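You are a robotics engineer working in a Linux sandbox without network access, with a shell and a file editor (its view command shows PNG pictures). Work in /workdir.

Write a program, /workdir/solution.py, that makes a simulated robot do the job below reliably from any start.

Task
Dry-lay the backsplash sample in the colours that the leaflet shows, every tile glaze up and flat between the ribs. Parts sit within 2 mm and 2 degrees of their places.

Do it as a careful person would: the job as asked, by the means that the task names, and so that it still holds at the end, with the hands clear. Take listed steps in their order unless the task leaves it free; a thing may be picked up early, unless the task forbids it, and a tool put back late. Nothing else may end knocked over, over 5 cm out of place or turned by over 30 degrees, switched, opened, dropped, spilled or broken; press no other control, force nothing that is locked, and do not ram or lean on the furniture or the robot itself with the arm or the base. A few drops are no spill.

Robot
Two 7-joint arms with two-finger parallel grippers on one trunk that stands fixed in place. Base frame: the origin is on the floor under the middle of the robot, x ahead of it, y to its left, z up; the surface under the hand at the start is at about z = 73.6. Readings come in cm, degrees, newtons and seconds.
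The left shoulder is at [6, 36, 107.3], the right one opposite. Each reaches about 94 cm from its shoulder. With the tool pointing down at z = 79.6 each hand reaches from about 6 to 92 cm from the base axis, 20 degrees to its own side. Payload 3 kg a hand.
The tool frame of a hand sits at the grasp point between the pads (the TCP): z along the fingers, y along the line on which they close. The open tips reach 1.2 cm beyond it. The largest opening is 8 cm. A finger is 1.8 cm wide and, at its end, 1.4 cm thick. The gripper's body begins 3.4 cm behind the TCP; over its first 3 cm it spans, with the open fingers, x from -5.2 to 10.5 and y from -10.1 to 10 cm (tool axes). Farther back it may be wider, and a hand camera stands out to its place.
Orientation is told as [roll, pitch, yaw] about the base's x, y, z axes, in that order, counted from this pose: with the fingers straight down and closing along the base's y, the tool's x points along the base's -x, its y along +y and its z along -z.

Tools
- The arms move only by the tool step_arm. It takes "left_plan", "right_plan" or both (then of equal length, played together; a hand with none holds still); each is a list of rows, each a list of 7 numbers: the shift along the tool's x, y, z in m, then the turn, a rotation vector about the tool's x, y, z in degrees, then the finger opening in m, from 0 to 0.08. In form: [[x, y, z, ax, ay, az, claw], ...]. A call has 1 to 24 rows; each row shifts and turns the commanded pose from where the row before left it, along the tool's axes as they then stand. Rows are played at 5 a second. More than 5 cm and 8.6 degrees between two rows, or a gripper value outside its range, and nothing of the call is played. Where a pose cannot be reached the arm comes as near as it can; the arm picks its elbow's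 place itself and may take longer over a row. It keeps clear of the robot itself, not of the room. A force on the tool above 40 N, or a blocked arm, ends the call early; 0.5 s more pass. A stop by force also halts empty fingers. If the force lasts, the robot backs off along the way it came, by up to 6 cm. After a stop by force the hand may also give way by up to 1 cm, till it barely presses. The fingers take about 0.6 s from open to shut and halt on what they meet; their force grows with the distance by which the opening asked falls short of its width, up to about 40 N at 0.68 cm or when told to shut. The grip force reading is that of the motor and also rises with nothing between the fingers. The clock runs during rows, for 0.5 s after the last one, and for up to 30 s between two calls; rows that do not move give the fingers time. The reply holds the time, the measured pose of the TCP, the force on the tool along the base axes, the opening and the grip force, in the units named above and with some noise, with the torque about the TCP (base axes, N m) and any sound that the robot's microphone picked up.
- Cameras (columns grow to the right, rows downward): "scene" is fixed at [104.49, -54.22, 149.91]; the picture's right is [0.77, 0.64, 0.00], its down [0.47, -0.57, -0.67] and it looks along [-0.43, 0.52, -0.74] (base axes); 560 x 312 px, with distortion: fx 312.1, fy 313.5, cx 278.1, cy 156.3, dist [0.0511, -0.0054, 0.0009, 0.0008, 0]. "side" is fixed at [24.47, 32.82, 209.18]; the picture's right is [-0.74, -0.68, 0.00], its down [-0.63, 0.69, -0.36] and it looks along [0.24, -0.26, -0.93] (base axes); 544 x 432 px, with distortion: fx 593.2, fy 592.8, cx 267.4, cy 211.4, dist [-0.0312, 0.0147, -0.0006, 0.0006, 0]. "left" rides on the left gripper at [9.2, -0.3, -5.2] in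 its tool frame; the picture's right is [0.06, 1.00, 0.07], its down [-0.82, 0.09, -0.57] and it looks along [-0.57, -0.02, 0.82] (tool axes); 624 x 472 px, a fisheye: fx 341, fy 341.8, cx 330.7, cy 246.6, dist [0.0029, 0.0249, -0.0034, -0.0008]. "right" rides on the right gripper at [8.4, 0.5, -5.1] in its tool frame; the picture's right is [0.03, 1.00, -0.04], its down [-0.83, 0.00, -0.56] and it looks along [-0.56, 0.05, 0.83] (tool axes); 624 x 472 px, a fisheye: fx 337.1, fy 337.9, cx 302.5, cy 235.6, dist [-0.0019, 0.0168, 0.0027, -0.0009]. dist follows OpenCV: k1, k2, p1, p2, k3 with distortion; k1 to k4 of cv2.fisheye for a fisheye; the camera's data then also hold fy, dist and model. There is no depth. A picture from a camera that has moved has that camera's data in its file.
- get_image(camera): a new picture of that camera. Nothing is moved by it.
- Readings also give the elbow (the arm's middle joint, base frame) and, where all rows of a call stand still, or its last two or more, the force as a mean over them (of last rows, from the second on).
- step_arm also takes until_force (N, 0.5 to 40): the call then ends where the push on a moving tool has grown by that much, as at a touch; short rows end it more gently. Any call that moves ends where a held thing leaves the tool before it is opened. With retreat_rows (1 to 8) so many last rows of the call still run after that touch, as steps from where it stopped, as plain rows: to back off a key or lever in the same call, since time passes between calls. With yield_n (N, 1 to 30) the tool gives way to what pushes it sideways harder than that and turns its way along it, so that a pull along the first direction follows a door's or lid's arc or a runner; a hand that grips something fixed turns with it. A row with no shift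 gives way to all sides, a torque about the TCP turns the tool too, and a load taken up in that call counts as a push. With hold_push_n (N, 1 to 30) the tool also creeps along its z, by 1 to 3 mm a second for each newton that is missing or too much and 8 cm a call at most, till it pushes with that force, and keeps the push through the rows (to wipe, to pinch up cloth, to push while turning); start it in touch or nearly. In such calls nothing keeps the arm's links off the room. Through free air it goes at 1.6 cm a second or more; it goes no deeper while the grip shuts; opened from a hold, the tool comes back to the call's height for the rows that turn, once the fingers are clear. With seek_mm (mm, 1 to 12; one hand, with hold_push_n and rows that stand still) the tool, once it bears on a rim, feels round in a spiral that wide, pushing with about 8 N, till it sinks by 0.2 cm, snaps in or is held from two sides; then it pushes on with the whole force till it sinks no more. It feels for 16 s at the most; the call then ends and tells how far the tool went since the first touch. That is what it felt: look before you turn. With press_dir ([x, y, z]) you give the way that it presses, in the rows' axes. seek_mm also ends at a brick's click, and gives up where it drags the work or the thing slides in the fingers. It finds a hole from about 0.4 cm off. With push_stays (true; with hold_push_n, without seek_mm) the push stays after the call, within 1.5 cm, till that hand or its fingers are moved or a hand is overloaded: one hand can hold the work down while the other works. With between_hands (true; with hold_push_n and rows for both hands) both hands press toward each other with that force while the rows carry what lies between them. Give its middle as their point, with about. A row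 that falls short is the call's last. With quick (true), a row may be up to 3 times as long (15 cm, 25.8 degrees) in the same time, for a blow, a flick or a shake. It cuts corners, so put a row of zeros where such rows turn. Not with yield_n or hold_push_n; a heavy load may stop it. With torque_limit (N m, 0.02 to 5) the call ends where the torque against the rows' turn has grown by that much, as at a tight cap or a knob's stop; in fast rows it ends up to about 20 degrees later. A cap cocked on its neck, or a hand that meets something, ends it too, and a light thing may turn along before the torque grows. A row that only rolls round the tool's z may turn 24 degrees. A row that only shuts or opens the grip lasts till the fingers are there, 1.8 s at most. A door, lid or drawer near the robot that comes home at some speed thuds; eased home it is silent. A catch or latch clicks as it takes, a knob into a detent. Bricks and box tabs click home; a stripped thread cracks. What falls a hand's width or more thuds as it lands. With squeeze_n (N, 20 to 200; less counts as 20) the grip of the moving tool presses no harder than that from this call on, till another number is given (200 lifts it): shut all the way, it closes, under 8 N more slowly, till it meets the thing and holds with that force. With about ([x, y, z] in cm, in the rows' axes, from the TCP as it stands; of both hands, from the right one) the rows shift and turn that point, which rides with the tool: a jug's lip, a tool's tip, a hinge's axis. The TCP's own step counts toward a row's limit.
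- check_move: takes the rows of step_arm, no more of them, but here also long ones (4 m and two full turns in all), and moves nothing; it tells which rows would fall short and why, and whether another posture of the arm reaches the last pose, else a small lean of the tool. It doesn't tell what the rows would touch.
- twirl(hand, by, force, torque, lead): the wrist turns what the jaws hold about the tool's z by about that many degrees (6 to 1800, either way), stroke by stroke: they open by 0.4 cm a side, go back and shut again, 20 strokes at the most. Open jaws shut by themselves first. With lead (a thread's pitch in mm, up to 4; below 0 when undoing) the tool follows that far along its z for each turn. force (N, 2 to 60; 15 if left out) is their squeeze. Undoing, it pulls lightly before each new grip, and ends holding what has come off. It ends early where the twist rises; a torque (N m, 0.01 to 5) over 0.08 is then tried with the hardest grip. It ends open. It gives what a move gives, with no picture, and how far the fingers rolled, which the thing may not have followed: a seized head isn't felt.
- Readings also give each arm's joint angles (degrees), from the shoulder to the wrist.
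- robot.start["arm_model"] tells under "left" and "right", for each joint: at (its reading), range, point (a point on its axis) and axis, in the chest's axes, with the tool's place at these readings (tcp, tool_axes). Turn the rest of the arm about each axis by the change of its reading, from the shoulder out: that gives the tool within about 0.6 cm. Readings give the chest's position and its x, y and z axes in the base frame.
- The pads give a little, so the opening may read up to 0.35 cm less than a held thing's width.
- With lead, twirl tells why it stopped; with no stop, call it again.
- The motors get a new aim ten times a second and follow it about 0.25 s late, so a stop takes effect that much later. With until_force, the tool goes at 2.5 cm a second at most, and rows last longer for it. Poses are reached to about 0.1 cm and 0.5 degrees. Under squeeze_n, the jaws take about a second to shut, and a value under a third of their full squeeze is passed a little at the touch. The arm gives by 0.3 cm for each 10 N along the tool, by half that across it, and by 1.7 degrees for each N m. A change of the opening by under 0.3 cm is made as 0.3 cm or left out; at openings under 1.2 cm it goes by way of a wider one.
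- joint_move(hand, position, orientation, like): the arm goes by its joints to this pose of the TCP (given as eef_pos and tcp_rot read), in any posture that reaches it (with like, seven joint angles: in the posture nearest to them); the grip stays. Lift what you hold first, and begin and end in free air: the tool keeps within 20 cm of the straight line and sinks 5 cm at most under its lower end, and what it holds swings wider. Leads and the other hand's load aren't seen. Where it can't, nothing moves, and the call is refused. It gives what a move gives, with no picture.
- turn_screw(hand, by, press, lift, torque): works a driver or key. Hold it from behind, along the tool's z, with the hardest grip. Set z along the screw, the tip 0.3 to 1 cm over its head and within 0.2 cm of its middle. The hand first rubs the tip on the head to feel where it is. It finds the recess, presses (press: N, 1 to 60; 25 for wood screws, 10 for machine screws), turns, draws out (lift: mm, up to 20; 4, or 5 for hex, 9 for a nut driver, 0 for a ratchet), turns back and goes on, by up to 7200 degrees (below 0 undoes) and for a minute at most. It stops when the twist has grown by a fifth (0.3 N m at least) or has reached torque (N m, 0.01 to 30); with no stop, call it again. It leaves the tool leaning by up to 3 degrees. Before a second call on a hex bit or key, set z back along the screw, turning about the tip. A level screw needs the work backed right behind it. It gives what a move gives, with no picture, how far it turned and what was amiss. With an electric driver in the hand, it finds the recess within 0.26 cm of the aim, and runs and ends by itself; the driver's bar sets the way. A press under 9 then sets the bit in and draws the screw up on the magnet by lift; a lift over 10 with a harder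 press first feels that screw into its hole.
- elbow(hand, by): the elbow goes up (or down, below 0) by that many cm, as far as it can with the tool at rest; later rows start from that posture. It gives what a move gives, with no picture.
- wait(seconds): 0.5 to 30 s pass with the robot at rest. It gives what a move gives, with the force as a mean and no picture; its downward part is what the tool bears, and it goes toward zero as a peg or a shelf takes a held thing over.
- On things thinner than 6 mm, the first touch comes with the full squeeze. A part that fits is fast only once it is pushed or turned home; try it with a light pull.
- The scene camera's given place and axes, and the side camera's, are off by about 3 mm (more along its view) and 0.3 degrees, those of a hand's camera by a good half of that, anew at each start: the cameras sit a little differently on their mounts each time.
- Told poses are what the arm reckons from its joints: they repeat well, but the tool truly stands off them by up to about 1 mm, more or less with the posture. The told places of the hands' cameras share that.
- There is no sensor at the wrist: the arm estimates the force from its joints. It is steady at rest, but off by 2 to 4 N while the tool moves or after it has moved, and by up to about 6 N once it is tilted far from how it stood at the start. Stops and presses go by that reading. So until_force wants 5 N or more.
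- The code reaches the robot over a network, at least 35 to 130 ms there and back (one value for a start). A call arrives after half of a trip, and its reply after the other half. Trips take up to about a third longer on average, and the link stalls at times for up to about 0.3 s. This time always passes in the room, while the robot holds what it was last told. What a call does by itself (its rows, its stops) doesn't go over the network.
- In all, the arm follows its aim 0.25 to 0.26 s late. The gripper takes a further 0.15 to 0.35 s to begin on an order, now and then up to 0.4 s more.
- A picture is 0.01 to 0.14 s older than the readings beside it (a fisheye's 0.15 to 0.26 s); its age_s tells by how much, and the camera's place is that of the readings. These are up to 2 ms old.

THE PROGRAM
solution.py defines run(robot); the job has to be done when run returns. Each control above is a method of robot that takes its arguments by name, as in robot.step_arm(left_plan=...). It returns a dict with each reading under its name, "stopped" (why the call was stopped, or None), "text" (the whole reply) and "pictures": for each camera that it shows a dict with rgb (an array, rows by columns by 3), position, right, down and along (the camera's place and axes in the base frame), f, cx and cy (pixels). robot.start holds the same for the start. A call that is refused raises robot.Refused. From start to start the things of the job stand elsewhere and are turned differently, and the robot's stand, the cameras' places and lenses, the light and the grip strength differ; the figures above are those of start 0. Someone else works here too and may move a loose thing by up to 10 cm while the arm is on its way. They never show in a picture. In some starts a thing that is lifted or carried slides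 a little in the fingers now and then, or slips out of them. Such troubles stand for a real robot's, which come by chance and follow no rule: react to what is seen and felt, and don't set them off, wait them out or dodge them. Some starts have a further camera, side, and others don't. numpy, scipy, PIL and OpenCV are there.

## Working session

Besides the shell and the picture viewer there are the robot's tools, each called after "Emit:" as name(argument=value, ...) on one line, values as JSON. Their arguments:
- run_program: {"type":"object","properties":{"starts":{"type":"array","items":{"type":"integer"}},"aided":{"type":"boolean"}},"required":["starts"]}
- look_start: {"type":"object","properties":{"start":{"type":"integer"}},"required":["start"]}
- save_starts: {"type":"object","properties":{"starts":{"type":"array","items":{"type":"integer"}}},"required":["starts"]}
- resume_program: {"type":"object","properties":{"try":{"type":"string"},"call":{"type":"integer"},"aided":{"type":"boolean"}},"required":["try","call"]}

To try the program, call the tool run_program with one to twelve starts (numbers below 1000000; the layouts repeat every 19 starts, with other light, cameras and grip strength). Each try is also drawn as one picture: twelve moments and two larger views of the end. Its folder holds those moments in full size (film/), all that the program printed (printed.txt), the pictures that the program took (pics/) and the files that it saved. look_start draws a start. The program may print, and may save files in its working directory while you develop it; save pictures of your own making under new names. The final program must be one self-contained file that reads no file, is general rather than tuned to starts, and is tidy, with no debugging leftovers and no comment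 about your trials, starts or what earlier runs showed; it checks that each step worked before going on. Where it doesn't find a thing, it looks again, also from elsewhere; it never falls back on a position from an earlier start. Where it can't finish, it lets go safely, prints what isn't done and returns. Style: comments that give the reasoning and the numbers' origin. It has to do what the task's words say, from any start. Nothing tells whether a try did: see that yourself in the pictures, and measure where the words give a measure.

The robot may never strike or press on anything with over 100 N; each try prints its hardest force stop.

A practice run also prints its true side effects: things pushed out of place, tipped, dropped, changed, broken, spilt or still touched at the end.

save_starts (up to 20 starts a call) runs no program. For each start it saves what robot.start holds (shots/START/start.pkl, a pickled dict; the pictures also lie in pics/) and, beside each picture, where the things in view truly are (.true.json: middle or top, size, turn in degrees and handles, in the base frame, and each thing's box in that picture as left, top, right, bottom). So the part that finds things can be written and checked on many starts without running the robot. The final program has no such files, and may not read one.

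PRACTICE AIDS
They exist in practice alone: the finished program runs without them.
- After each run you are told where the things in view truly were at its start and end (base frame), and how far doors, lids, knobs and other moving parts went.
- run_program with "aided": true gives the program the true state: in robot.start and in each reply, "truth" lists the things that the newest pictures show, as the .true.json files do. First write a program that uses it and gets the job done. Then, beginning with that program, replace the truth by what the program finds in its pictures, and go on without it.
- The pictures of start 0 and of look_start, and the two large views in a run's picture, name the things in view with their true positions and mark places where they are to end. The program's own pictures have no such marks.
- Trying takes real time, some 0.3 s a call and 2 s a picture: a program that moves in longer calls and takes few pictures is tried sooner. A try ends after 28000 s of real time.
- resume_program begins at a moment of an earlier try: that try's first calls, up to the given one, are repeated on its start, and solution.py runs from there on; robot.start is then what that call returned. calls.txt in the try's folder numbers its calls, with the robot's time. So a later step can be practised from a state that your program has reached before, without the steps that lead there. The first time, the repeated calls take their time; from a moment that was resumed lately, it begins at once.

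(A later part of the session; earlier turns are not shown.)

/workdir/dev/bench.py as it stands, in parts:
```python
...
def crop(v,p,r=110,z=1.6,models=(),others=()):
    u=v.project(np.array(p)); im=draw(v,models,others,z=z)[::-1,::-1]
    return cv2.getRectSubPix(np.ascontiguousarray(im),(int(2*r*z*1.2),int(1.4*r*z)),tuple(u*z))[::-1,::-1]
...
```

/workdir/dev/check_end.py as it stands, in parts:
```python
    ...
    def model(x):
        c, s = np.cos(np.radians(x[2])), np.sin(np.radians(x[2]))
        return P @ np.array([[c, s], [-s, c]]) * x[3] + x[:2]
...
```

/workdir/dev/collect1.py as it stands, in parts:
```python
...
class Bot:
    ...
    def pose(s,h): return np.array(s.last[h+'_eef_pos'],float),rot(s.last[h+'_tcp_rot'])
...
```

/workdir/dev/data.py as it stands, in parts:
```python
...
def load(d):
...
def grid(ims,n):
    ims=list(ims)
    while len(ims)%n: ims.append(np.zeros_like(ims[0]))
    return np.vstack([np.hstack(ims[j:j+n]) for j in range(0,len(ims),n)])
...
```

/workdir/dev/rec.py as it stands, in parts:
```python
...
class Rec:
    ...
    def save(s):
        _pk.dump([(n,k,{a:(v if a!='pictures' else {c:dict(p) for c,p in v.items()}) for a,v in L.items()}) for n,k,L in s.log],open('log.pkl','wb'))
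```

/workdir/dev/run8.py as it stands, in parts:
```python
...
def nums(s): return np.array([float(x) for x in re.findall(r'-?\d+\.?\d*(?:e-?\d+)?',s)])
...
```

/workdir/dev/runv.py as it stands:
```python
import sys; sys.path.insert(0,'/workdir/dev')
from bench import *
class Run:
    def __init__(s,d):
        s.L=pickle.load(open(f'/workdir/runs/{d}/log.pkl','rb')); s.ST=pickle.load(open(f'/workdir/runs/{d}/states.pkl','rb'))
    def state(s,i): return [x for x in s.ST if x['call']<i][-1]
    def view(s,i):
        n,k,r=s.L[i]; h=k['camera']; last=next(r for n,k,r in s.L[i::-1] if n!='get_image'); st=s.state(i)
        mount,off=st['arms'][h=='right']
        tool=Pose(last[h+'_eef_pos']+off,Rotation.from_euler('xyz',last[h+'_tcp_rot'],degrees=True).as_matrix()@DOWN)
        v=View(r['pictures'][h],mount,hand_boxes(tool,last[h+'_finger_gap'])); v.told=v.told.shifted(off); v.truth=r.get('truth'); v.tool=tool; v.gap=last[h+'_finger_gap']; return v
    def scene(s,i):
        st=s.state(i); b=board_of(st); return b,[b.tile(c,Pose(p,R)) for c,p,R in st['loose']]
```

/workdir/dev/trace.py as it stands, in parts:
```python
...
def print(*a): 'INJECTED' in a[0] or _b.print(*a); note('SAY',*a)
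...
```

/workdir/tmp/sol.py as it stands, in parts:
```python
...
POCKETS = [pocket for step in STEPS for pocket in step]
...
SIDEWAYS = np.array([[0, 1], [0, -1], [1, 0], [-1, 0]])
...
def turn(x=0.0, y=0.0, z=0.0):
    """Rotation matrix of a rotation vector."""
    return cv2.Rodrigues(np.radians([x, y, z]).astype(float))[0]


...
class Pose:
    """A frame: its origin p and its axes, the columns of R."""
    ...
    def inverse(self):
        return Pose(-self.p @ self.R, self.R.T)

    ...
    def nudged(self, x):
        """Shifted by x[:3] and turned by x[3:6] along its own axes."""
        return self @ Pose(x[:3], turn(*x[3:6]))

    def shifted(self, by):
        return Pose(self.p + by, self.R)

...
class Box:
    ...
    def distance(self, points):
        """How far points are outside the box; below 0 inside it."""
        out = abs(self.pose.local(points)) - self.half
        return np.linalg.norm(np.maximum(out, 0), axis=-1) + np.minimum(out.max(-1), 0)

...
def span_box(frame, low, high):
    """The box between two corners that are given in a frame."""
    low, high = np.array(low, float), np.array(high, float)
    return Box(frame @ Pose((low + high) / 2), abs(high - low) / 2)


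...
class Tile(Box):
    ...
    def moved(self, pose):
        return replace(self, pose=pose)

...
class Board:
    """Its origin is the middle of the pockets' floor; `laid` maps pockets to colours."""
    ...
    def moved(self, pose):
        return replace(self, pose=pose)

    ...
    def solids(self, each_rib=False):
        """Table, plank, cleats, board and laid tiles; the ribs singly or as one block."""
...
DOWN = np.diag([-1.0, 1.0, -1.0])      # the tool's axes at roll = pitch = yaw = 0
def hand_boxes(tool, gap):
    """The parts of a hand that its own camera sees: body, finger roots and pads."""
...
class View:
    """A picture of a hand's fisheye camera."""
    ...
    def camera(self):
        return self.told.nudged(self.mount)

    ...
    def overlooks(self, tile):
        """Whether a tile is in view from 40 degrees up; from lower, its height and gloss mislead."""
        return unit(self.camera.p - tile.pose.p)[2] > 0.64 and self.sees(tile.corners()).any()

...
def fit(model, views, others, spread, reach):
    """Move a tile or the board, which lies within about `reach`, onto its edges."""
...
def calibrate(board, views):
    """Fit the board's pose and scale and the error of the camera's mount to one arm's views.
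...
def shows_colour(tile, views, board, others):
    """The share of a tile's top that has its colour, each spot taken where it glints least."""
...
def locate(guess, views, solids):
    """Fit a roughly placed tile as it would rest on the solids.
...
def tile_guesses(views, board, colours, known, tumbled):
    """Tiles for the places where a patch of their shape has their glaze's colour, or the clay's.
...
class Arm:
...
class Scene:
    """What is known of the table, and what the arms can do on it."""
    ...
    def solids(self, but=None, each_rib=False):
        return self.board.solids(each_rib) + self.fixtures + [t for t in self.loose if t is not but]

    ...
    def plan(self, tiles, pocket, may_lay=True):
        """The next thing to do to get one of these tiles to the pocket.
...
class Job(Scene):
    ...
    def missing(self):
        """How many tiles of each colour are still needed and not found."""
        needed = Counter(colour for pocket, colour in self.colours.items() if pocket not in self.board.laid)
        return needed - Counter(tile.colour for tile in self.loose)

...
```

View /workdir/runs/022_start108/film.png

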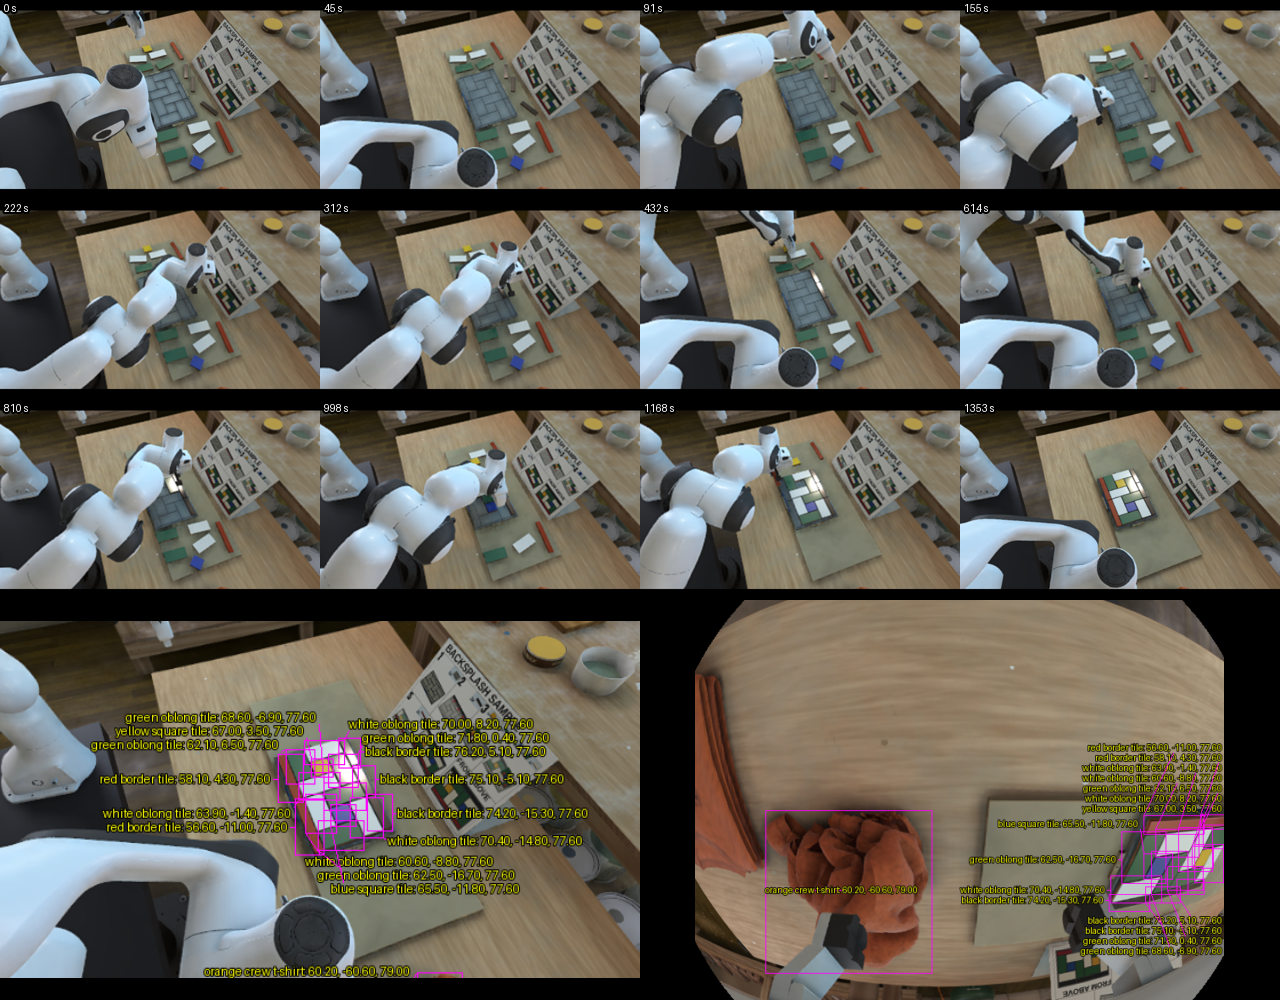

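```bash
cd /workdir && cat > dev/mont.py <<'EOF'
import sys, glob, cv2, numpy as np
out, d, *nums = sys.argv[1:]
cells = []
for n in nums:
    f = glob.glob(f'/workdir/runs/{d}/pics/{int(n):03d}_*.png')[0]
    c = cv2.resize(cv2.rotate(cv2.imread(f), cv2.ROTATE_180), (400, 303), interpolation=cv2.INTER_AREA)
    cv2.putText(c, f.split('/')[-1][:-4], (5, 22), 0, 0.7, (0, 255, 255), 2); cells.append(c)
while len(cells) % 4: cells.append(np.zeros_like(cells[0]))
cv2.imwrite(out, np.vstack([np.hstack(cells[i:i + 4]) for i in range(0, len(cells), 4)]))
EOF
python dev/mont.py /tmp/m108.png 022_start108 390 392 394 396 398 400 403 405 413 415 417 420 435 437 439 441 443 445 447 451
```

```text
(no output)
```

View /tmp/m108.png

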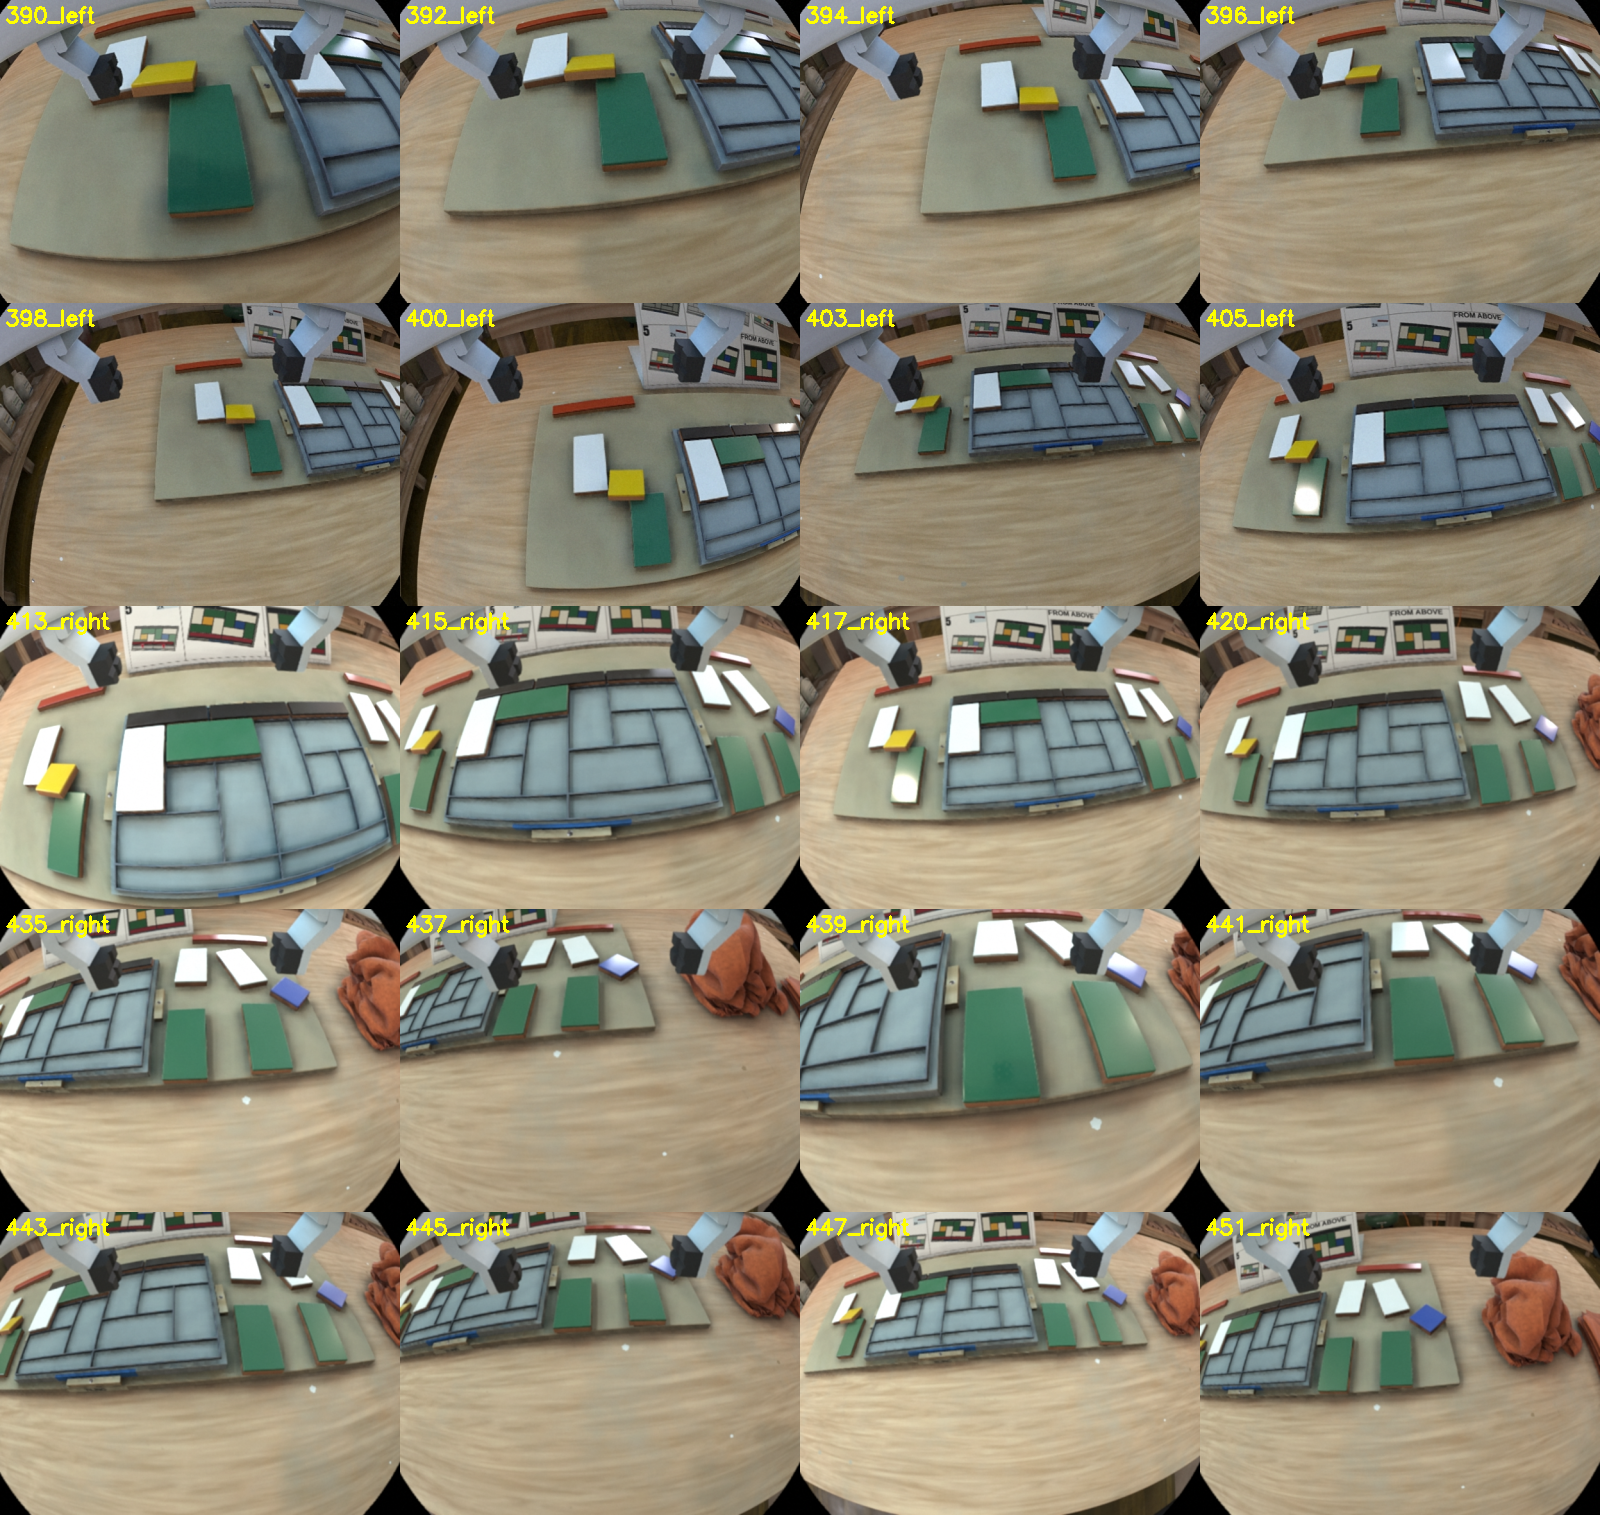

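```bash
cd /workdir && cat dev/bench.py | head -70; cat dev/bb.sh; cat dev/t_bench.py; cat runs/022_start108/pics/277_left.json | tr -d ' \n'; echo; python dev/mont.py /tmp/m108b.png 022_start108 266 272 277 279 281 283 286 288 290 292 295 299
```

```text
"""Cuts the surveys after a drop out of a dev run, as small test cases."""
import sys; sys.path.insert(0,'/workdir/dev')
from data import *
def cut(d):
    L=pickle.load(open(f'/workdir/runs/{d}/log.pkl','rb')); ST=pickle.load(open(f'/workdir/runs/{d}/states.pkl','rb')); seen=[]
    crash=min([i for i,(n,k,r) in enumerate(L) if i and 'heard: crash' in r.get('text','')]+[1e9])
    for s,e in zip(ST,ST[1:]):
        if s['tag']!='survey' or not s['more'] or s['call']>crash: continue
        pics=[]; last=None
        for i in range(s['call'],e['call']+1):
            n,k,r=L[i]
            if n!='get_image': last=r
            elif len(pics)<4 and last:
                h=k['camera']; pics.append((h,r['pictures'][h],last[h+'_eef_pos'],last[h+'_tcp_rot'],last[h+'_finger_gap'],r.get('truth')))
        if not pics: continue
        b=board_of(s); known=[(c,p) for c,p,R in s['loose']]+[(t.colour,t.pose.p) for t in b.laid_tiles()]
        T={tuple(np.round(q['centre'])):q for p in pics[:2] for q in p[5] if q['name'].endswith('tile') and not any(c in q['name'] and np.linalg.norm(p_-q['centre'])<.6 for c,p_ in known+seen)}
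        if not T: continue
        seen+=[(q['name'].split()[0],np.array(q['centre'])) for q in T.values()]
        pickle.dump((s,pics,list(T.values())),open(f'/workdir/tmp/cases/{d}_{s["call"]:04d}.pkl','wb'))
def board_of(s): p,R,sc,laid=s['board']; return Board(Pose(p,R),sc,dict(laid))
def case(name):
    s,pics,T=pickle.load(open(f'/workdir/tmp/cases/{name}.pkl','rb')); b=board_of(s); V=[]
    for h,p,pos,rot,gap,truth in pics:
        mount,off=s['arms'][h=='right']
        tool=Pose(pos+off,Rotation.from_euler('xyz',rot,degrees=True).as_matrix()@DOWN)
        v=View(p,mount,hand_boxes(tool,gap)); v.told=v.told.shifted(off); v.truth=truth; V.append(v)
    return s,b,[b.tile(c,Pose(p,R)) for c,p,R in s['loose']],V,T
CASES=lambda:sorted(os.path.basename(f)[:-4] for f in glob.glob('/workdir/tmp/cases/*.pkl'))
def crop(v,p,r=110,z=1.6,models=(),others=()):
    u=v.project(np.array(p)); im=draw(v,models,others,z=z)[::-1,::-1]
    return cv2.getRectSubPix(np.ascontiguousarray(im),(int(2*r*z*1.2),int(1.4*r*z)),tuple(u*z))[::-1,::-1]
if __name__=='__main__':
    os.makedirs('/workdir/tmp/cases',exist_ok=True)
    for d in sys.argv[1:]: cut(d)
#!/bin/bash
cd /workdir/dev; export OMP_NUM_THREADS=1; python -c "import data"; python t_bench.py 0 "$@" > ../tmp/b0.txt 2>&1 & sleep 3; python t_bench.py 1 "$@" > ../tmp/b1.txt 2>&1; wait; cat ../tmp/b0.txt ../tmp/b1.txt
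import sys,time; sys.path.insert(0,'/workdir/dev')
from bench import *
ok=0; tot=0; sups=[]; t0=time.time(); A=sys.argv[1:]; C=CASES()
if A and A[0] in '01': C=C[int(A.pop(0))::2]
for n in C:
    if A and not any(a in n for a in A): continue
    s,b,loose,VV,T=case(n); sc=Scene([]); sc.board=b; sc.loose=loose
    need=Counter(c for p,c in s['colours'].items() if p not in b.laid)
    for k in(2,4):
        V=VV[:k]
        kept=[t for t in loose if not any(v.overlooks(t) and v.sees(t.corners()).all() for v in V) or shows_colour(t,V,b,sc.solids(but=t))>.25]
        miss=lambda:need-Counter(t.colour for t in kept+new); new=[]
        if len(kept)<len(loose):
            new=find_tiles(V,b,need-Counter(t.colour for t in loose),loose,.75); kept=[t for t in loose if t in kept or heights(loose+new,t.pose.p)>t.pose.p[2]+THICK]
        new+=find_tiles(V,b,miss(),kept+new,.75)
        if k>2: new+=find_tiles(V,b,miss(),kept+new,CLEAR,True)
        if not miss(): break
    for t in new:
        if not any(t.colour in q['name'] and np.linalg.norm(t.pose.p-q['centre'])<.9 for v in V for q in v.truth): print(n,'FALSE',t.colour,t.face,b.pose.local(t.pose.p),'t%.0f'%t.pose.tilt)
    for q in T:
        c=[t for t in new if t.colour in q['name'] and np.linalg.norm(t.pose.p-q['centre'])<1.5]; tot+=1
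        if not c: print(n,len(V),'MISSED',q['name'],b.pose.local(q['centre']),q['yaw'],q['tilt'],[int(v.sees(np.array([q['centre']]))[0]) for v in V]); continue
        t=c[0]; e=np.linalg.norm(t.pose.p-q['centre']); dt=abs(t.pose.tilt-abs(q['tilt']-{'glaze':0,'side':90,'back':180}[t.face]))
        sup=fit(t,V,b.solids(True)+kept,LEANING,.1).support; sups.append(sup)
        if e>.25 or dt>2.5 or sup<.75 or t.face!='glaze': print(n,len(V),t.colour,t.face,'err %.2f tilt %.0f/%d sup %.2f yaw %.0f/%.0f'%(e,t.pose.tilt,q['tilt'],sup,t.pose.yaw,q['yaw']))
        ok+=e<=.25 and dt<=2.5
print(ok,'of',tot,'time %.0f'%(time.time()-t0),np.percentile(sups,[0,10,50]))
{"position":[58.07,22.26,97.48],"right":[0.1315,0.9858,0.1042],"down":[0.8238,-0.1672,0.5416],"along":[0.5513,0.0146,-0.8341],"f":359.1,"cx":322.2,"cy":232.0,"fy":359.9,"dist":[-0.0618,0.0011,-0.0017,0.0006],"model":"fisheye","age_s":0.174}
```

View /tmp/m108b.png

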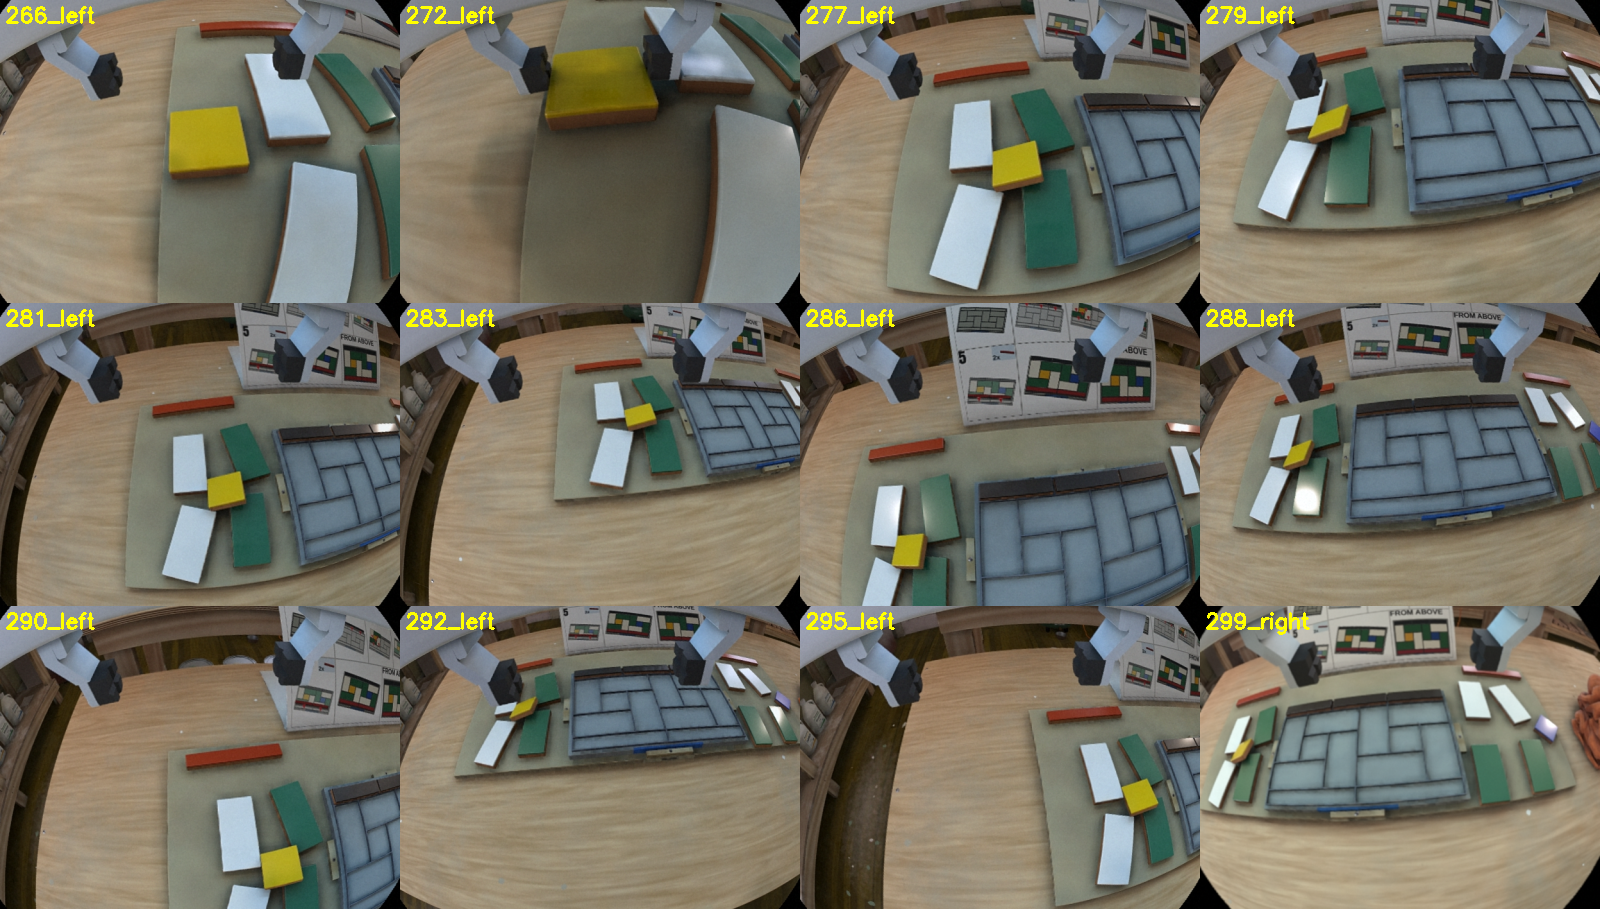

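```bash
cd /workdir && cat dev/data.py | head -60; cat dev/ed.py; cat dev/t_survey.py
```

```text
import sys,pickle,glob,types,os
import numpy as np, cv2
np.set_printoptions(precision=2,suppress=True,linewidth=200)
src=''.join(open(f).read() for f in sorted(glob.glob('/workdir/src/[a-z]_*.py')))
open('/workdir/tmp/sol.py','w').write(src); sys.path.insert(0,'/workdir/tmp')
import sol as S
from sol import *
def save(n,im): cv2.imwrite('/workdir/tmp/'+n,np.ascontiguousarray(im[...,::-1]) if im.ndim==3 else im)
def load(d):
    L=pickle.load(open(f'/workdir/runs/{d}/log.pkl','rb')); out=[]; M={'left':np.zeros(6),'right':np.zeros(6)}
    for t,r in L:
        if 'time_s' in r: last=r
        if t=='start': continue
        for h,p in r['pictures'].items():
            if h not in M: continue
            tool=Pose(last[h+'_eef_pos'],Rotation.from_euler('xyz',last[h+'_tcp_rot'],degrees=True).as_matrix()@DOWN)
            v=View(p,M[h],hand_boxes(tool,last[h+'_finger_gap'])); v.tag=t; v.h=h; v.tool=tool; v.gap=last[h+'_finger_gap']; v.truth=r['truth']; out.append(v)
    touch=[r for t,r in L if t=='touch']
    return out,M,{h:r[h+'_eef_pos'][2]-TIP for h,r in zip(M,touch)}
def draw(v,models,others=(),z=2):
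    im=cv2.resize(v.rgb.astype(np.uint8),None,fx=z,fy=z,interpolation=cv2.INTER_CUBIC)
    for m in models:
        k=Marks(v,m,others,0.1)
        for p,n,o,s in zip(k.pixels,k.normals,k.offsets,k.strength):
            good=((abs(o)<1.5)&(s>.15)).any(); t=np.array([-n[1],n[0]])*2.5
            cv2.line(im,tuple(np.int32(((p-t+.5)*z-.5)*16)),tuple(np.int32(((p+t+.5)*z-.5)*16)),(0,255,255) if good else (255,0,255),1,cv2.LINE_AA,4)
    return im[::-1,::-1]
def grid(ims,n):
    ims=list(ims)
    while len(ims)%n: ims.append(np.zeros_like(ims[0]))
    return np.vstack([np.hstack(ims[j:j+n]) for j in range(0,len(ims),n)])
def calibrated(d,verbose=False):
    V,M,floor=load(d)
    B=[q for v in V for q in v.truth if 'ribbed' in q['name']][0]
    out={}
    for h in M:
        b0=Board(Pose([B['centre'][0]+.2,B['centre'][1]-.2,floor[h]],turn(z=B['yaw']+91)),B['size'][0]/31.3*1.01,{})
        vs=[v for v in V if v.h==h and v.tag in('cal',)]
        b,sup=calibrate(b0,vs); out[h]=b
        if verbose:
            print(d,h,'sup %.2f'%sup,b.pose.p-[*B['centre'][:2],B['foot_top_z'][1]-.5],'yaw %.2f'%(b.pose.yaw-B['yaw']-90),'tilt %.2f'%b.pose.tilt,'size %.2f'%(b.scale*31.3),B['size'][0],M[h])
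            if verbose>1:
              for v in vs:
                f=fit(b,[v],(),[.2,.2,.2,.3,.3,.3],.2); e=b.pose.inverse()@f.model.pose
                print('    ',e.p*10,turn_vector(e.R),'%.2f'%f.support,f.count)
    return V,out
def sub(p,a,b,new):
    s=open(p).read(); i=s.index(a); j=s.index(b,i) if b else len(s); open(p,'w').write(s[:i]+new+s[j:])
def rep(p,a,b):
    s=open(p).read(); assert s.count(a)==1,(a,s.count(a)); open(p,'w').write(s.replace(a,b))
A,B,C,D,E,F,G=['/workdir/src/'+n+'.py' for n in 'a_geometry b_things c_vision d_finding e_arm f_planning g_job'.split()]
"""Replays recorded surveys (first ones, or long ones) through Job.survey."""
from runv import *
import time
class End(Exception): pass
mode=sys.argv[1]
for d in [os.path.basename(os.path.dirname(f)) for a in sys.argv[2:] for f in sorted(glob.glob(f'/workdir/runs/{a}*/log.pkl'))]:
    if not os.path.exists(f'/workdir/runs/{d}/states.pkl'): continue
    R=Run(d); k=0
    for s,e in zip(R.ST,R.ST[1:]):
        if s['tag']!='survey': continue
        idx=[i for i in range(s['call']+1,e['call']+1) if R.L[i][0]=='get_image']
        if (mode=='first')!=(not s['more']) or (mode=='long' and (len(idx)<10 or k>=int(os.environ.get("K",2)))): continue
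        k+=1
        j=Job.__new__(Job); Scene.__init__(j,[]); j.board=board_of(s); j.colours=s['colours']; j.loose=[j.board.tile(c,Pose(p,Rm)) for c,p,Rm in s['loose']]
        j.fixtures=[Box(Pose(p,Rm),h) for p,Rm,h in s['fixtures']]
        V=[]
        def look(a,p):
            if len(V)==len(idx): raise End
            V.append(R.view(idx[len(V)])); return V[-1]
        j.look_from=look; j.handiest=lambda p:None; t0=time.time()
        try: j.survey(*s['more'])
        except End: pass
        T=[q for v in V for q in v.truth]
        err=[min([np.linalg.norm(t.pose.p-q['centre']) for q in T if t.colour in q['name']]+[99]) for t in j.loose]
        print(d,s['call'],'views',len(V),'of',len(idx),'missing',dict(j.missing()),'max err %.2f'%max(err+[0]),'%.0fs'%(time.time()-t0),[(t.colour,t.face,j.board.pose.local(t.pose.p),round(t.pose.tilt),round(x,2)) for t,x in zip(j.loose,err) if x>.4 or t.face!='glaze'],flush=True)
    del R
```

Emit:
save_starts(starts=[108])

```text
shots/108: start.pkl, pics/000_scene.true.json, pics/000_right.true.json, pics/000_left.true.json, pics/000_side.true.json
```

```bash
cd /workdir/dev && cat > picrun.py <<'EOF'
"""Views of a final-build try, rebuilt from its saved pictures."""
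from bench import *
import json
class PicRun:
    def __init__(s,d,bx,by,floor,yaw,scale):
        s.d=d; st=pickle.load(open(f'/workdir/shots/{d.split("start")[1]}/start.pkl','rb')); s.inv={}
        s.M={h:np.zeros(6) for h in('left','right')}; s.off={h:np.zeros(3) for h in s.M}
        for h in s.M:
            tool=Pose(st[h+'_eef_pos'],Rotation.from_euler('xyz',st[h+'_tcp_rot'],degrees=True).as_matrix()@DOWN)
            s.inv[h]=View(st['pictures'][h],s.M[h],[]).told.inverse()@tool
        s.files={int(os.path.basename(f)[:-4].split('_')[0]):f for h in s.M for f in glob.glob(f'/workdir/runs/{d}/pics/*_{h}.png')}
        s.nums=sorted(s.files)[1:]; B={}
        for h,ns in(('left',s.nums[2:7]),('right',s.nums[7:12])):
            B[h],sup=calibrate(Board(Pose([bx,by,floor],turn(z=yaw)),scale,{}),[s.view(n) for n in ns]); print(h,'%.2f'%sup,B[h].pose.p,B[h].scale,s.M[h])
        s.off['right']=B['left'].pose.p-B['right'].pose.p; s.board=B['left']
    def view(s,n,gap=8):
        f=s.files[n]; h=f[:-4].split('_')[-1]; p=json.load(open(f[:-4]+'.json')); p['rgb']=cv2.imread(f)[...,::-1]
        v=View(p,s.M[h],[]); v.told=v.told.shifted(s.off[h]); v.tool=v.told@s.inv[h]; v.hand=hand_boxes(v.tool,gap); return v
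    def job(s):
        j=Job.__new__(Job); Scene.__init__(j,[]); j.board=s.board
        j.colours=dict(zip(POCKETS,[{'k':'black','y':'yellow','g':'green','w':'white','u':'blue','r':'red'}[c] for c in 'kkkygwgwugwgwrr'])); return j
    def survey(s,j,nums,near=None):
        V=[]
        def look(a,p):
            if len(V)==len(nums): raise StopIteration
            V.append(s.view(nums[len(V)])); return V[-1]
        j.look_from=look; j.handiest=lambda p:None
        try: j.survey(near)
        except StopIteration: pass
        return V
def show(j):
    for t in j.loose: print('   ',t.colour,t.face,t.pose.p,'yaw %.0f tilt %.1f'%(t.pose.yaw,t.pose.tilt))
    print('  board',j.board.pose.p,'%.2f'%j.board.pose.yaw,'missing',dict(j.missing()))
EOF
cat > x108.py <<'EOF'
from picrun import *
R=PicRun('022_start108',66.2,-4.2,77.03,-5.4,1.02); j=R.job()
R.survey(j,[67,70,75,78]); show(j)
j.loose=[t for t in j.loose if t.colour!='black']; j.board.laid.update({p:'black' for p in POCKETS[:3]})
pickle.dump((R.M,R.off,j.board,j.loose),open('/workdir/tmp/x108.pkl','wb'))
V=[R.view(n) for n in(277,279,281,283,286,288)]
for k in(2,4,6):
    for g in tile_guesses(V[:k],j.board,['yellow'],[t for t in j.loose if t.colour!='yellow'],False):
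        known=[t for t in j.loose if t.colour!='yellow']
        close=sorted((v for v in V[:k] if v.overlooks(g)),key=lambda v:g.distance(v.camera.p))[:3]
        f=locate(g,close,j.board.solids(True)+known)
        print(k,'guess',g.pose.p,'%.0f'%g.pose.yaw,'->',f.model.pose.p,'yaw %.0f tilt %.0f sup %.2f n %d'%(f.model.pose.yaw,f.model.pose.tilt,f.support,f.count),'colour %.2f'%shows_colour(f.model,V[:k],j.board,known))
        free=max(fit(g.moved(g.pose.nudged([0,0,dz,a,b,0])),close,known,(.6,.6,.6,12,12,8),.8) for dz in(0,.5) for a in(-15,0,15) for b in(-15,0,15))
        print('   free',free.model.pose.p,'yaw %.0f tilt %.0f sup %.2f'%(free.model.pose.yaw,free.model.pose.tilt,free.support),free.model.pose.R[:,2],'colour %.2f'%shows_colour(free.model,V[:k],j.board,known))
save('x.png',grid([crop(v,g.pose.p,r=80,z=2.2,models=[m]+known) for m in(f.model,free.model) for v in V[:3]],3))
EOF
OMP_NUM_THREADS=1 python x108.py
```

```text
left 0.98 [66.26 -4.17 77.03] 1.022062025191854 [ 0.13 -0.05 -0.36 -0.09  0.08  0.06]
right 0.95 [66.22 -4.18 77.03] 1.0216300716749105 [ 0.09  0.23 -0.11  0.16  0.1  -0.33]
    green glaze [ 56.49 -33.32  76.4 ] yaw 171 tilt 0.1
    black glaze [83.26 -3.47 76.43] yaw 59 tilt 0.1
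    white glaze [ 70.75 -34.3   76.39] yaw 8 tilt 0.1
    white glaze [63.26 26.46 76.41] yaw 158 tilt 0.1
    white glaze [75.42 24.98 76.42] yaw -5 tilt 0.1
    black glaze [ 82.9  -19.92  76.4 ] yaw 109 tilt 0.1
    white glaze [ 72.67 -26.62  76.45] yaw 169 tilt 0.1
    green glaze [ 57.24 -23.64  76.45] yaw 171 tilt 0.1
    green glaze [63.69 18.52 76.47] yaw -7 tilt 0.1
    green glaze [75.72 16.37 76.46] yaw 6 tilt 0.2
    black glaze [84.24  5.92 76.44] yaw 62 tilt 0.1
    blue glaze [ 63.42 -40.19  76.39] yaw 37 tilt 0.1
    red glaze [87.35 22.75 76.38] yaw 87 tilt 0.2
    red glaze [ 80.84 -35.36  76.38] yaw 78 tilt 0.1
    yellow glaze [71.59 31.88 76.39] yaw -3 tilt 0.1
  board [66.24 -4.15 77.03] -5.45 missing {}
2 guess [70.1  20.49 76.41] -0 -> [69.37 20.63 77.64] yaw -4 tilt 21 sup 0.90 n 55 colour 1.00
   free [69.32 20.63 77.7 ] yaw -3 tilt 21 sup 0.99 [0.27 0.23 0.93] colour 1.00
4 guess [69.8  20.52 76.44] -5 -> [69.09 20.66 77.56] yaw -4 tilt 6 sup 0.50 n 77 colour 0.98
   free [69.3  20.63 77.72] yaw -3 tilt 21 sup 0.99 [0.28 0.23 0.93] colour 1.00
6 guess [69.8  20.52 76.44] -5 -> [69.09 20.66 77.56] yaw -4 tilt 6 sup 0.50 n 77 colour 0.98
   free [69.3  20.63 77.72] yaw -3 tilt 21 sup 0.99 [0.28 0.23 0.93] colour 1.00
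```

View /workdir/tmp/x.png

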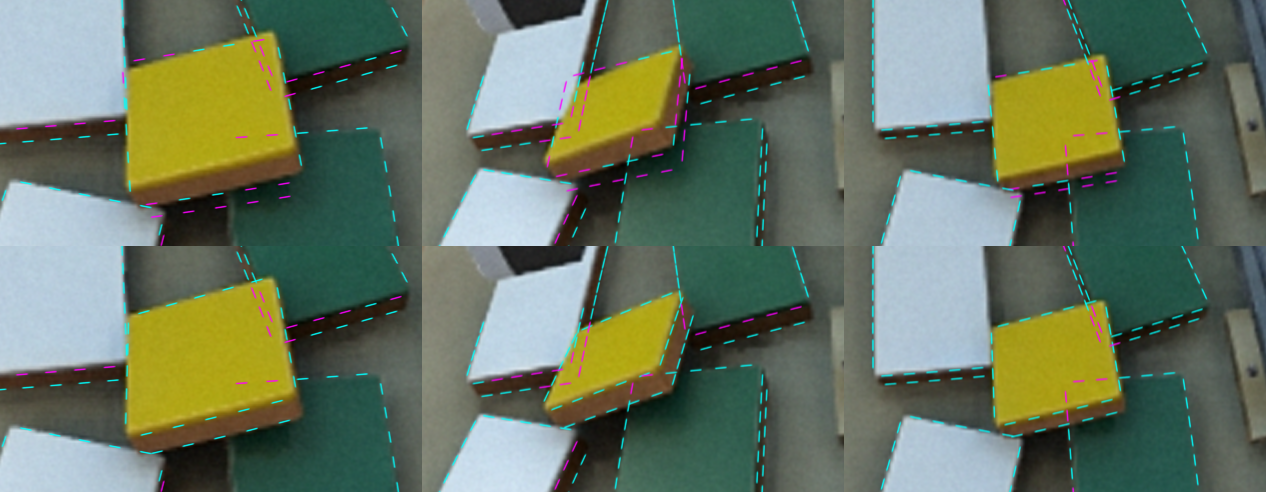

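```bash
cd /workdir/dev && cat t_plan.py; cat > x108b.py <<'EOF'
from picrun import *
import time
R=PicRun('022_start108',66.2,-4.2,77.03,-5.4,1.02); j=R.job()
_,_,j.board,j.loose=pickle.load(open('/workdir/tmp/x108.pkl','rb'))
ts=j.take_stock
def take(views,before):
    t0=time.time(); ts(views,before); print(len(views),'views %.0fs'%(time.time()-t0),[(t.colour,t.face,t.pose.p.round(1).tolist(),round(t.pose.tilt)) for t in j.loose if t not in before],'gone',[(t.colour,t.pose.p.round(1).tolist()) for t in before if t not in j.loose],j.board.pose.p)
j.take_stock=take
R.survey(j,[277,279,281,283,286,288,290,292,295,299,303,305,308,310,312,314],np.array([70,20,78.])); show(j)
# green (75.7,16.4) and white (63.3,26.5) were laid next
j.loose=[t for t in j.loose if min(np.linalg.norm(t.pose.p[:2]-q) for q in([75.7,16.4],[63.3,26.5]))>2]; j.board.laid.update({POCKETS[4]:'green',POCKETS[5]:'white'})
g=min(j.loose,key=lambda t:np.linalg.norm(t.pose.p[:2]-[63.7,18.5]))
for ns in([390],[390,392]):
    f=locate(g,[R.view(n) for n in ns],j.solids(but=g,each_rib=True)); print(ns,f.model.pose.p,'%.2f'%f.support)
for n in R.nums:
    if 385<n<490: print(n,R.view(n).tool.p.round(1),end='; ')
EOF
OMP_NUM_THREADS=1 python x108b.py
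```

```text
import sys,time; sys.path.insert(0,'/workdir/dev')
from cache import *
WANT={(u,w):c for c,u,w in OLD}
class Rb: start=pickle.load(open('/workdir/shots/0/start.pkl','rb'))
arms=[Arm(Rb,h) for h in('left','right')]
for st in eval(sys.argv[1]):
    b,T=layout(st); t0=time.time()
    sheet=b.pose@Pose([22.2,0,-2.35],turn(y=-60))
    sc=Scene(arms); sc.board=b; sc.fixtures=[span_box(sheet,(0,-21,-3),(33,25,0))]; sc.loose=[resting(t,b.solids(),.5) for t in T]; out=[]
    for pk in POCKETS:
        col=WANT[pk[:2]]; s=col[0]+':'
        for _ in range(5):
            kind,a=sc.plan([t for t in sc.loose if t.colour==col],pk)
            if kind=='lay':
                g=a[0]; sc.loose.remove(g.tile); b.laid[pk]=col; o=np.hypot(*g.hold.p[:2]); s+=g.arm.name[0]+('%.1f'%o if o>.1 else ''); break
            if kind=='fetch': g=a[0]; pl=sc.free_place(g,pk); r=g.hold.R[2]; s+='F%s(%.1f,r%d,p%d)'%(g.arm.name[0],np.hypot(*(g.hold@Pose(TIP*UP)).p[:2]),round(np.degrees(np.arcsin(r[1]))),round(np.degrees(np.arcsin(r[0])))); g.tile.pose=pl
            elif kind=='slide': arm,t,tool,sh=a; t.pose=t.pose.shifted(sh); s+='S(%.0f,%.0f°)'%(np.linalg.norm(sh),tool.tilt)
            else: s+='!!!!!'; break
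        out.append(s)
    print(st,' '.join(out),'t%.0f'%(time.time()-t0),flush=True)
left 0.98 [66.26 -4.17 77.03] 1.022062025191854 [ 0.13 -0.05 -0.36 -0.09  0.08  0.06]
right 0.95 [66.22 -4.18 77.03] 1.0216300716749105 [ 0.09  0.23 -0.11  0.16  0.1  -0.33]
2 views 1s [('yellow', 'glaze', [69.4, 20.6, 77.6], 21)] gone [('yellow', [71.6, 31.9, 76.4])] [66.25 -4.16 77.03]
    green glaze [ 56.49 -33.32  76.4 ] yaw 171 tilt 0.1
    white glaze [ 70.75 -34.3   76.39] yaw 8 tilt 0.1
    white glaze [63.26 26.46 76.41] yaw 158 tilt 0.1
    white glaze [75.42 24.98 76.42] yaw -5 tilt 0.1
    white glaze [ 72.67 -26.62  76.45] yaw 169 tilt 0.1
    green glaze [ 57.24 -23.64  76.45] yaw 171 tilt 0.1
    green glaze [63.69 18.52 76.47] yaw -7 tilt 0.1
    green glaze [75.72 16.37 76.46] yaw 6 tilt 0.2
    blue glaze [ 63.42 -40.19  76.39] yaw 37 tilt 0.1
    red glaze [87.35 22.75 76.38] yaw 87 tilt 0.2
    red glaze [ 80.84 -35.36  76.38] yaw 78 tilt 0.1
    yellow glaze [69.37 20.63 77.64] yaw -4 tilt 20.6
  board [66.25 -4.16 77.03] -5.51 missing {}
[390] [63.38 18.15 78.41] 0.23
[390, 392] [63.49 18.96 78.43] 0.25
390 [63.7 18.5 83. ]; 392 [59.9 21.  85. ]; 394 [58.4 26.1 92.1]; 396 [50.5 16.8 92.1]; 398 [ 53.3  28.2 100.1]; 400 [ 65.9  23.  100.1]; 403 [ 45.4   7.8 100.2]; 405 [ 56.    3.8 100.1]; 409 [71.3  0.6 85.1]; 411 [68.9 -3.1 87.1]; 413 [67.4  2.  92. ]; 415 [59.4 -7.3 91.9]; 417 [56.   3.8 99.9]; 420 [ 54.7 -10.1  99.9]; 424 [ 72.2   6.3 100. ]; 428 [ 70.2 -15.7  99.9]; 430 [ 56.4 -32.7  84. ]; 432 [ 52.8 -30.1  86. ]; 435 [ 51.3 -24.9  92. ]; 437 [ 43.3 -34.2  92. ]; 439 [ 56.7 -23.9  84.1]; 441 [ 53.  -21.4  86. ]; 443 [ 51.5 -16.2  91.9]; 445 [ 43.6 -25.5  92. ]; 447 [ 43.4 -12.  100. ]; 451 [ 47.3 -33.4 100. ]; 453 [ 54.7 -10.   99.9]; 457 [ 60.7 -30.7 100. ];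 460 [71.   0.2 85.3]; 462 [68.6 -3.7 87.3]; 464 [67.1  1.5 92.1]; 466 [59.1 -7.8 92. ]; 468 [ 56.    3.9 100. ]; 470 [ 54.6 -10.1 100. ]; 474 [63.6 18.6 83. ]; 479 [63.7 18.6 77.9]; 482 [66.3  8.2 82. ]; 485 [57.6  0.9 81.9]; 
```

```bash
cd /workdir/dev && cat > rounds.py <<'EOF'
"""A skipped pocket is only filled in a later round, and every round ends with the same four inspection views."""
import sys,glob,json,os,numpy as np
for d in sorted(sum((glob.glob('/workdir/runs/%s*'%p) for p in sys.argv[1:]),[])):
    F=sorted(glob.glob(d+'/pics/*_left.json')+glob.glob(d+'/pics/*_right.json'),key=lambda f:int(os.path.basename(f).split('_')[0]))
    P=np.array([json.load(open(f))['position'] for f in F])
    print(d.split('start')[1],'rounds',sum(np.abs(P[i:i+4]-P[-4:]).max()<1 for i in range(len(P)-3)),end=' | ')
EOF
python rounds.py 021_ 022_; echo
cp -r /workdir/src /workdir/tmp/src_run022
cat > x108c.py <<'EOF'
from picrun import *
import time
R=PicRun('022_start108',66.2,-4.2,77.03,-5.4,1.02); j=R.job()
_,_,j.board,j.loose=pickle.load(open('/workdir/tmp/x108.pkl','rb'))
known=[t for t in j.loose if t.colour!='yellow']
V=[R.view(n) for n in(277,279,281,283,286,288)]
for k in(2,4):
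    g=tile_guesses(V[:k],j.board,['yellow'],known,False)[0]
    close=sorted((v for v in V[:k] if v.overlooks(g)),key=lambda v:g.distance(v.camera.p))[:3]
    for dz in(0,.6,1.2):
        t0=time.time()
        F=[fit(g.moved(g.pose.nudged([0,0,dz,*15*w,0])),close,known,(.6,.6,.6,12,12,6),.8) for w in [np.zeros(2),*SIDEWAYS]]
        F2=[fit(f.model,close,known,(.6,.6,.6,12,12,6),.8) for f in F]
        print(k,dz,np.array([f.support for f in F]),np.array([f.support for f in F2]),'%.2fs'%(time.time()-t0))
class Rb: start=pickle.load(open('/workdir/shots/108/start.pkl','rb'))
j.arms=[Arm(Rb,h) for h in('left','right')]; y=max(F2).model; j.loose=known+[y]
j.fixtures=[span_box(j.board.pose@Pose([22.2,0,-2.35],turn(y=-60)),(0,-21,-3),(33,25,0))]
kind,how=j.plan([y],POCKETS[3]); print(y.pose.p,y.pose.tilt,kind,how and (how[0].arm.name,(y.pose@how[0].hold).tilt,how[0].hold.p) if kind!='slide' else how[-1])
EOF
OMP_NUM_THREADS=1 python x108c.py
```

```text
100 rounds 1 | 101 rounds 1 | 102 rounds 1 | 103 rounds 1 | 104 rounds 1 | 105 rounds 1 | 106 rounds 1 | 107 rounds 1 | 108 rounds 2 | 109 rounds 1 | 110 rounds 1 | 111 rounds 1 | 112 rounds 1 | 113 rounds 1 | 114 rounds 1 | 115 rounds 1 | 116 rounds 1 | 117 rounds 1 | 118 rounds 1 | 
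left 0.98 [66.26 -4.17 77.03] 1.022062025191854 [ 0.13 -0.05 -0.36 -0.09  0.08  0.06]
right 0.95 [66.22 -4.18 77.03] 1.0216300716749105 [ 0.09  0.23 -0.11  0.16  0.1  -0.33]
2 0 [0.62 0.99 0.99 0.97 0.99] [0.99 0.99 0.99 0.99 0.99] 0.22s
2 0.6 [0.99 0.99 0.65 0.94 0.99] [0.99 0.99 0.99 0.99 0.99] 0.24s
2 1.2 [0.99 0.99 0.57 0.99 0.99] [0.99 0.99 0.99 0.99 0.99] 0.21s
4 0 [0.99 0.99 0.99 0.65 0.99] [0.99 0.99 0.99 0.99 0.99] 0.33s
4 0.6 [0.99 0.99 0.99 0.99 0.99] [0.99 0.99 0.99 0.99 0.99] 0.33s
4 1.2 [0.99 0.99 0.9  0.99 0.99] [0.99 0.99 0.99 0.99 0.99] 0.32s
[69.29 20.63 77.73] 21.1853615042819 lay ('left', np.float64(21.1853615042819), array([0.  , 0.  , 1.51]))
```

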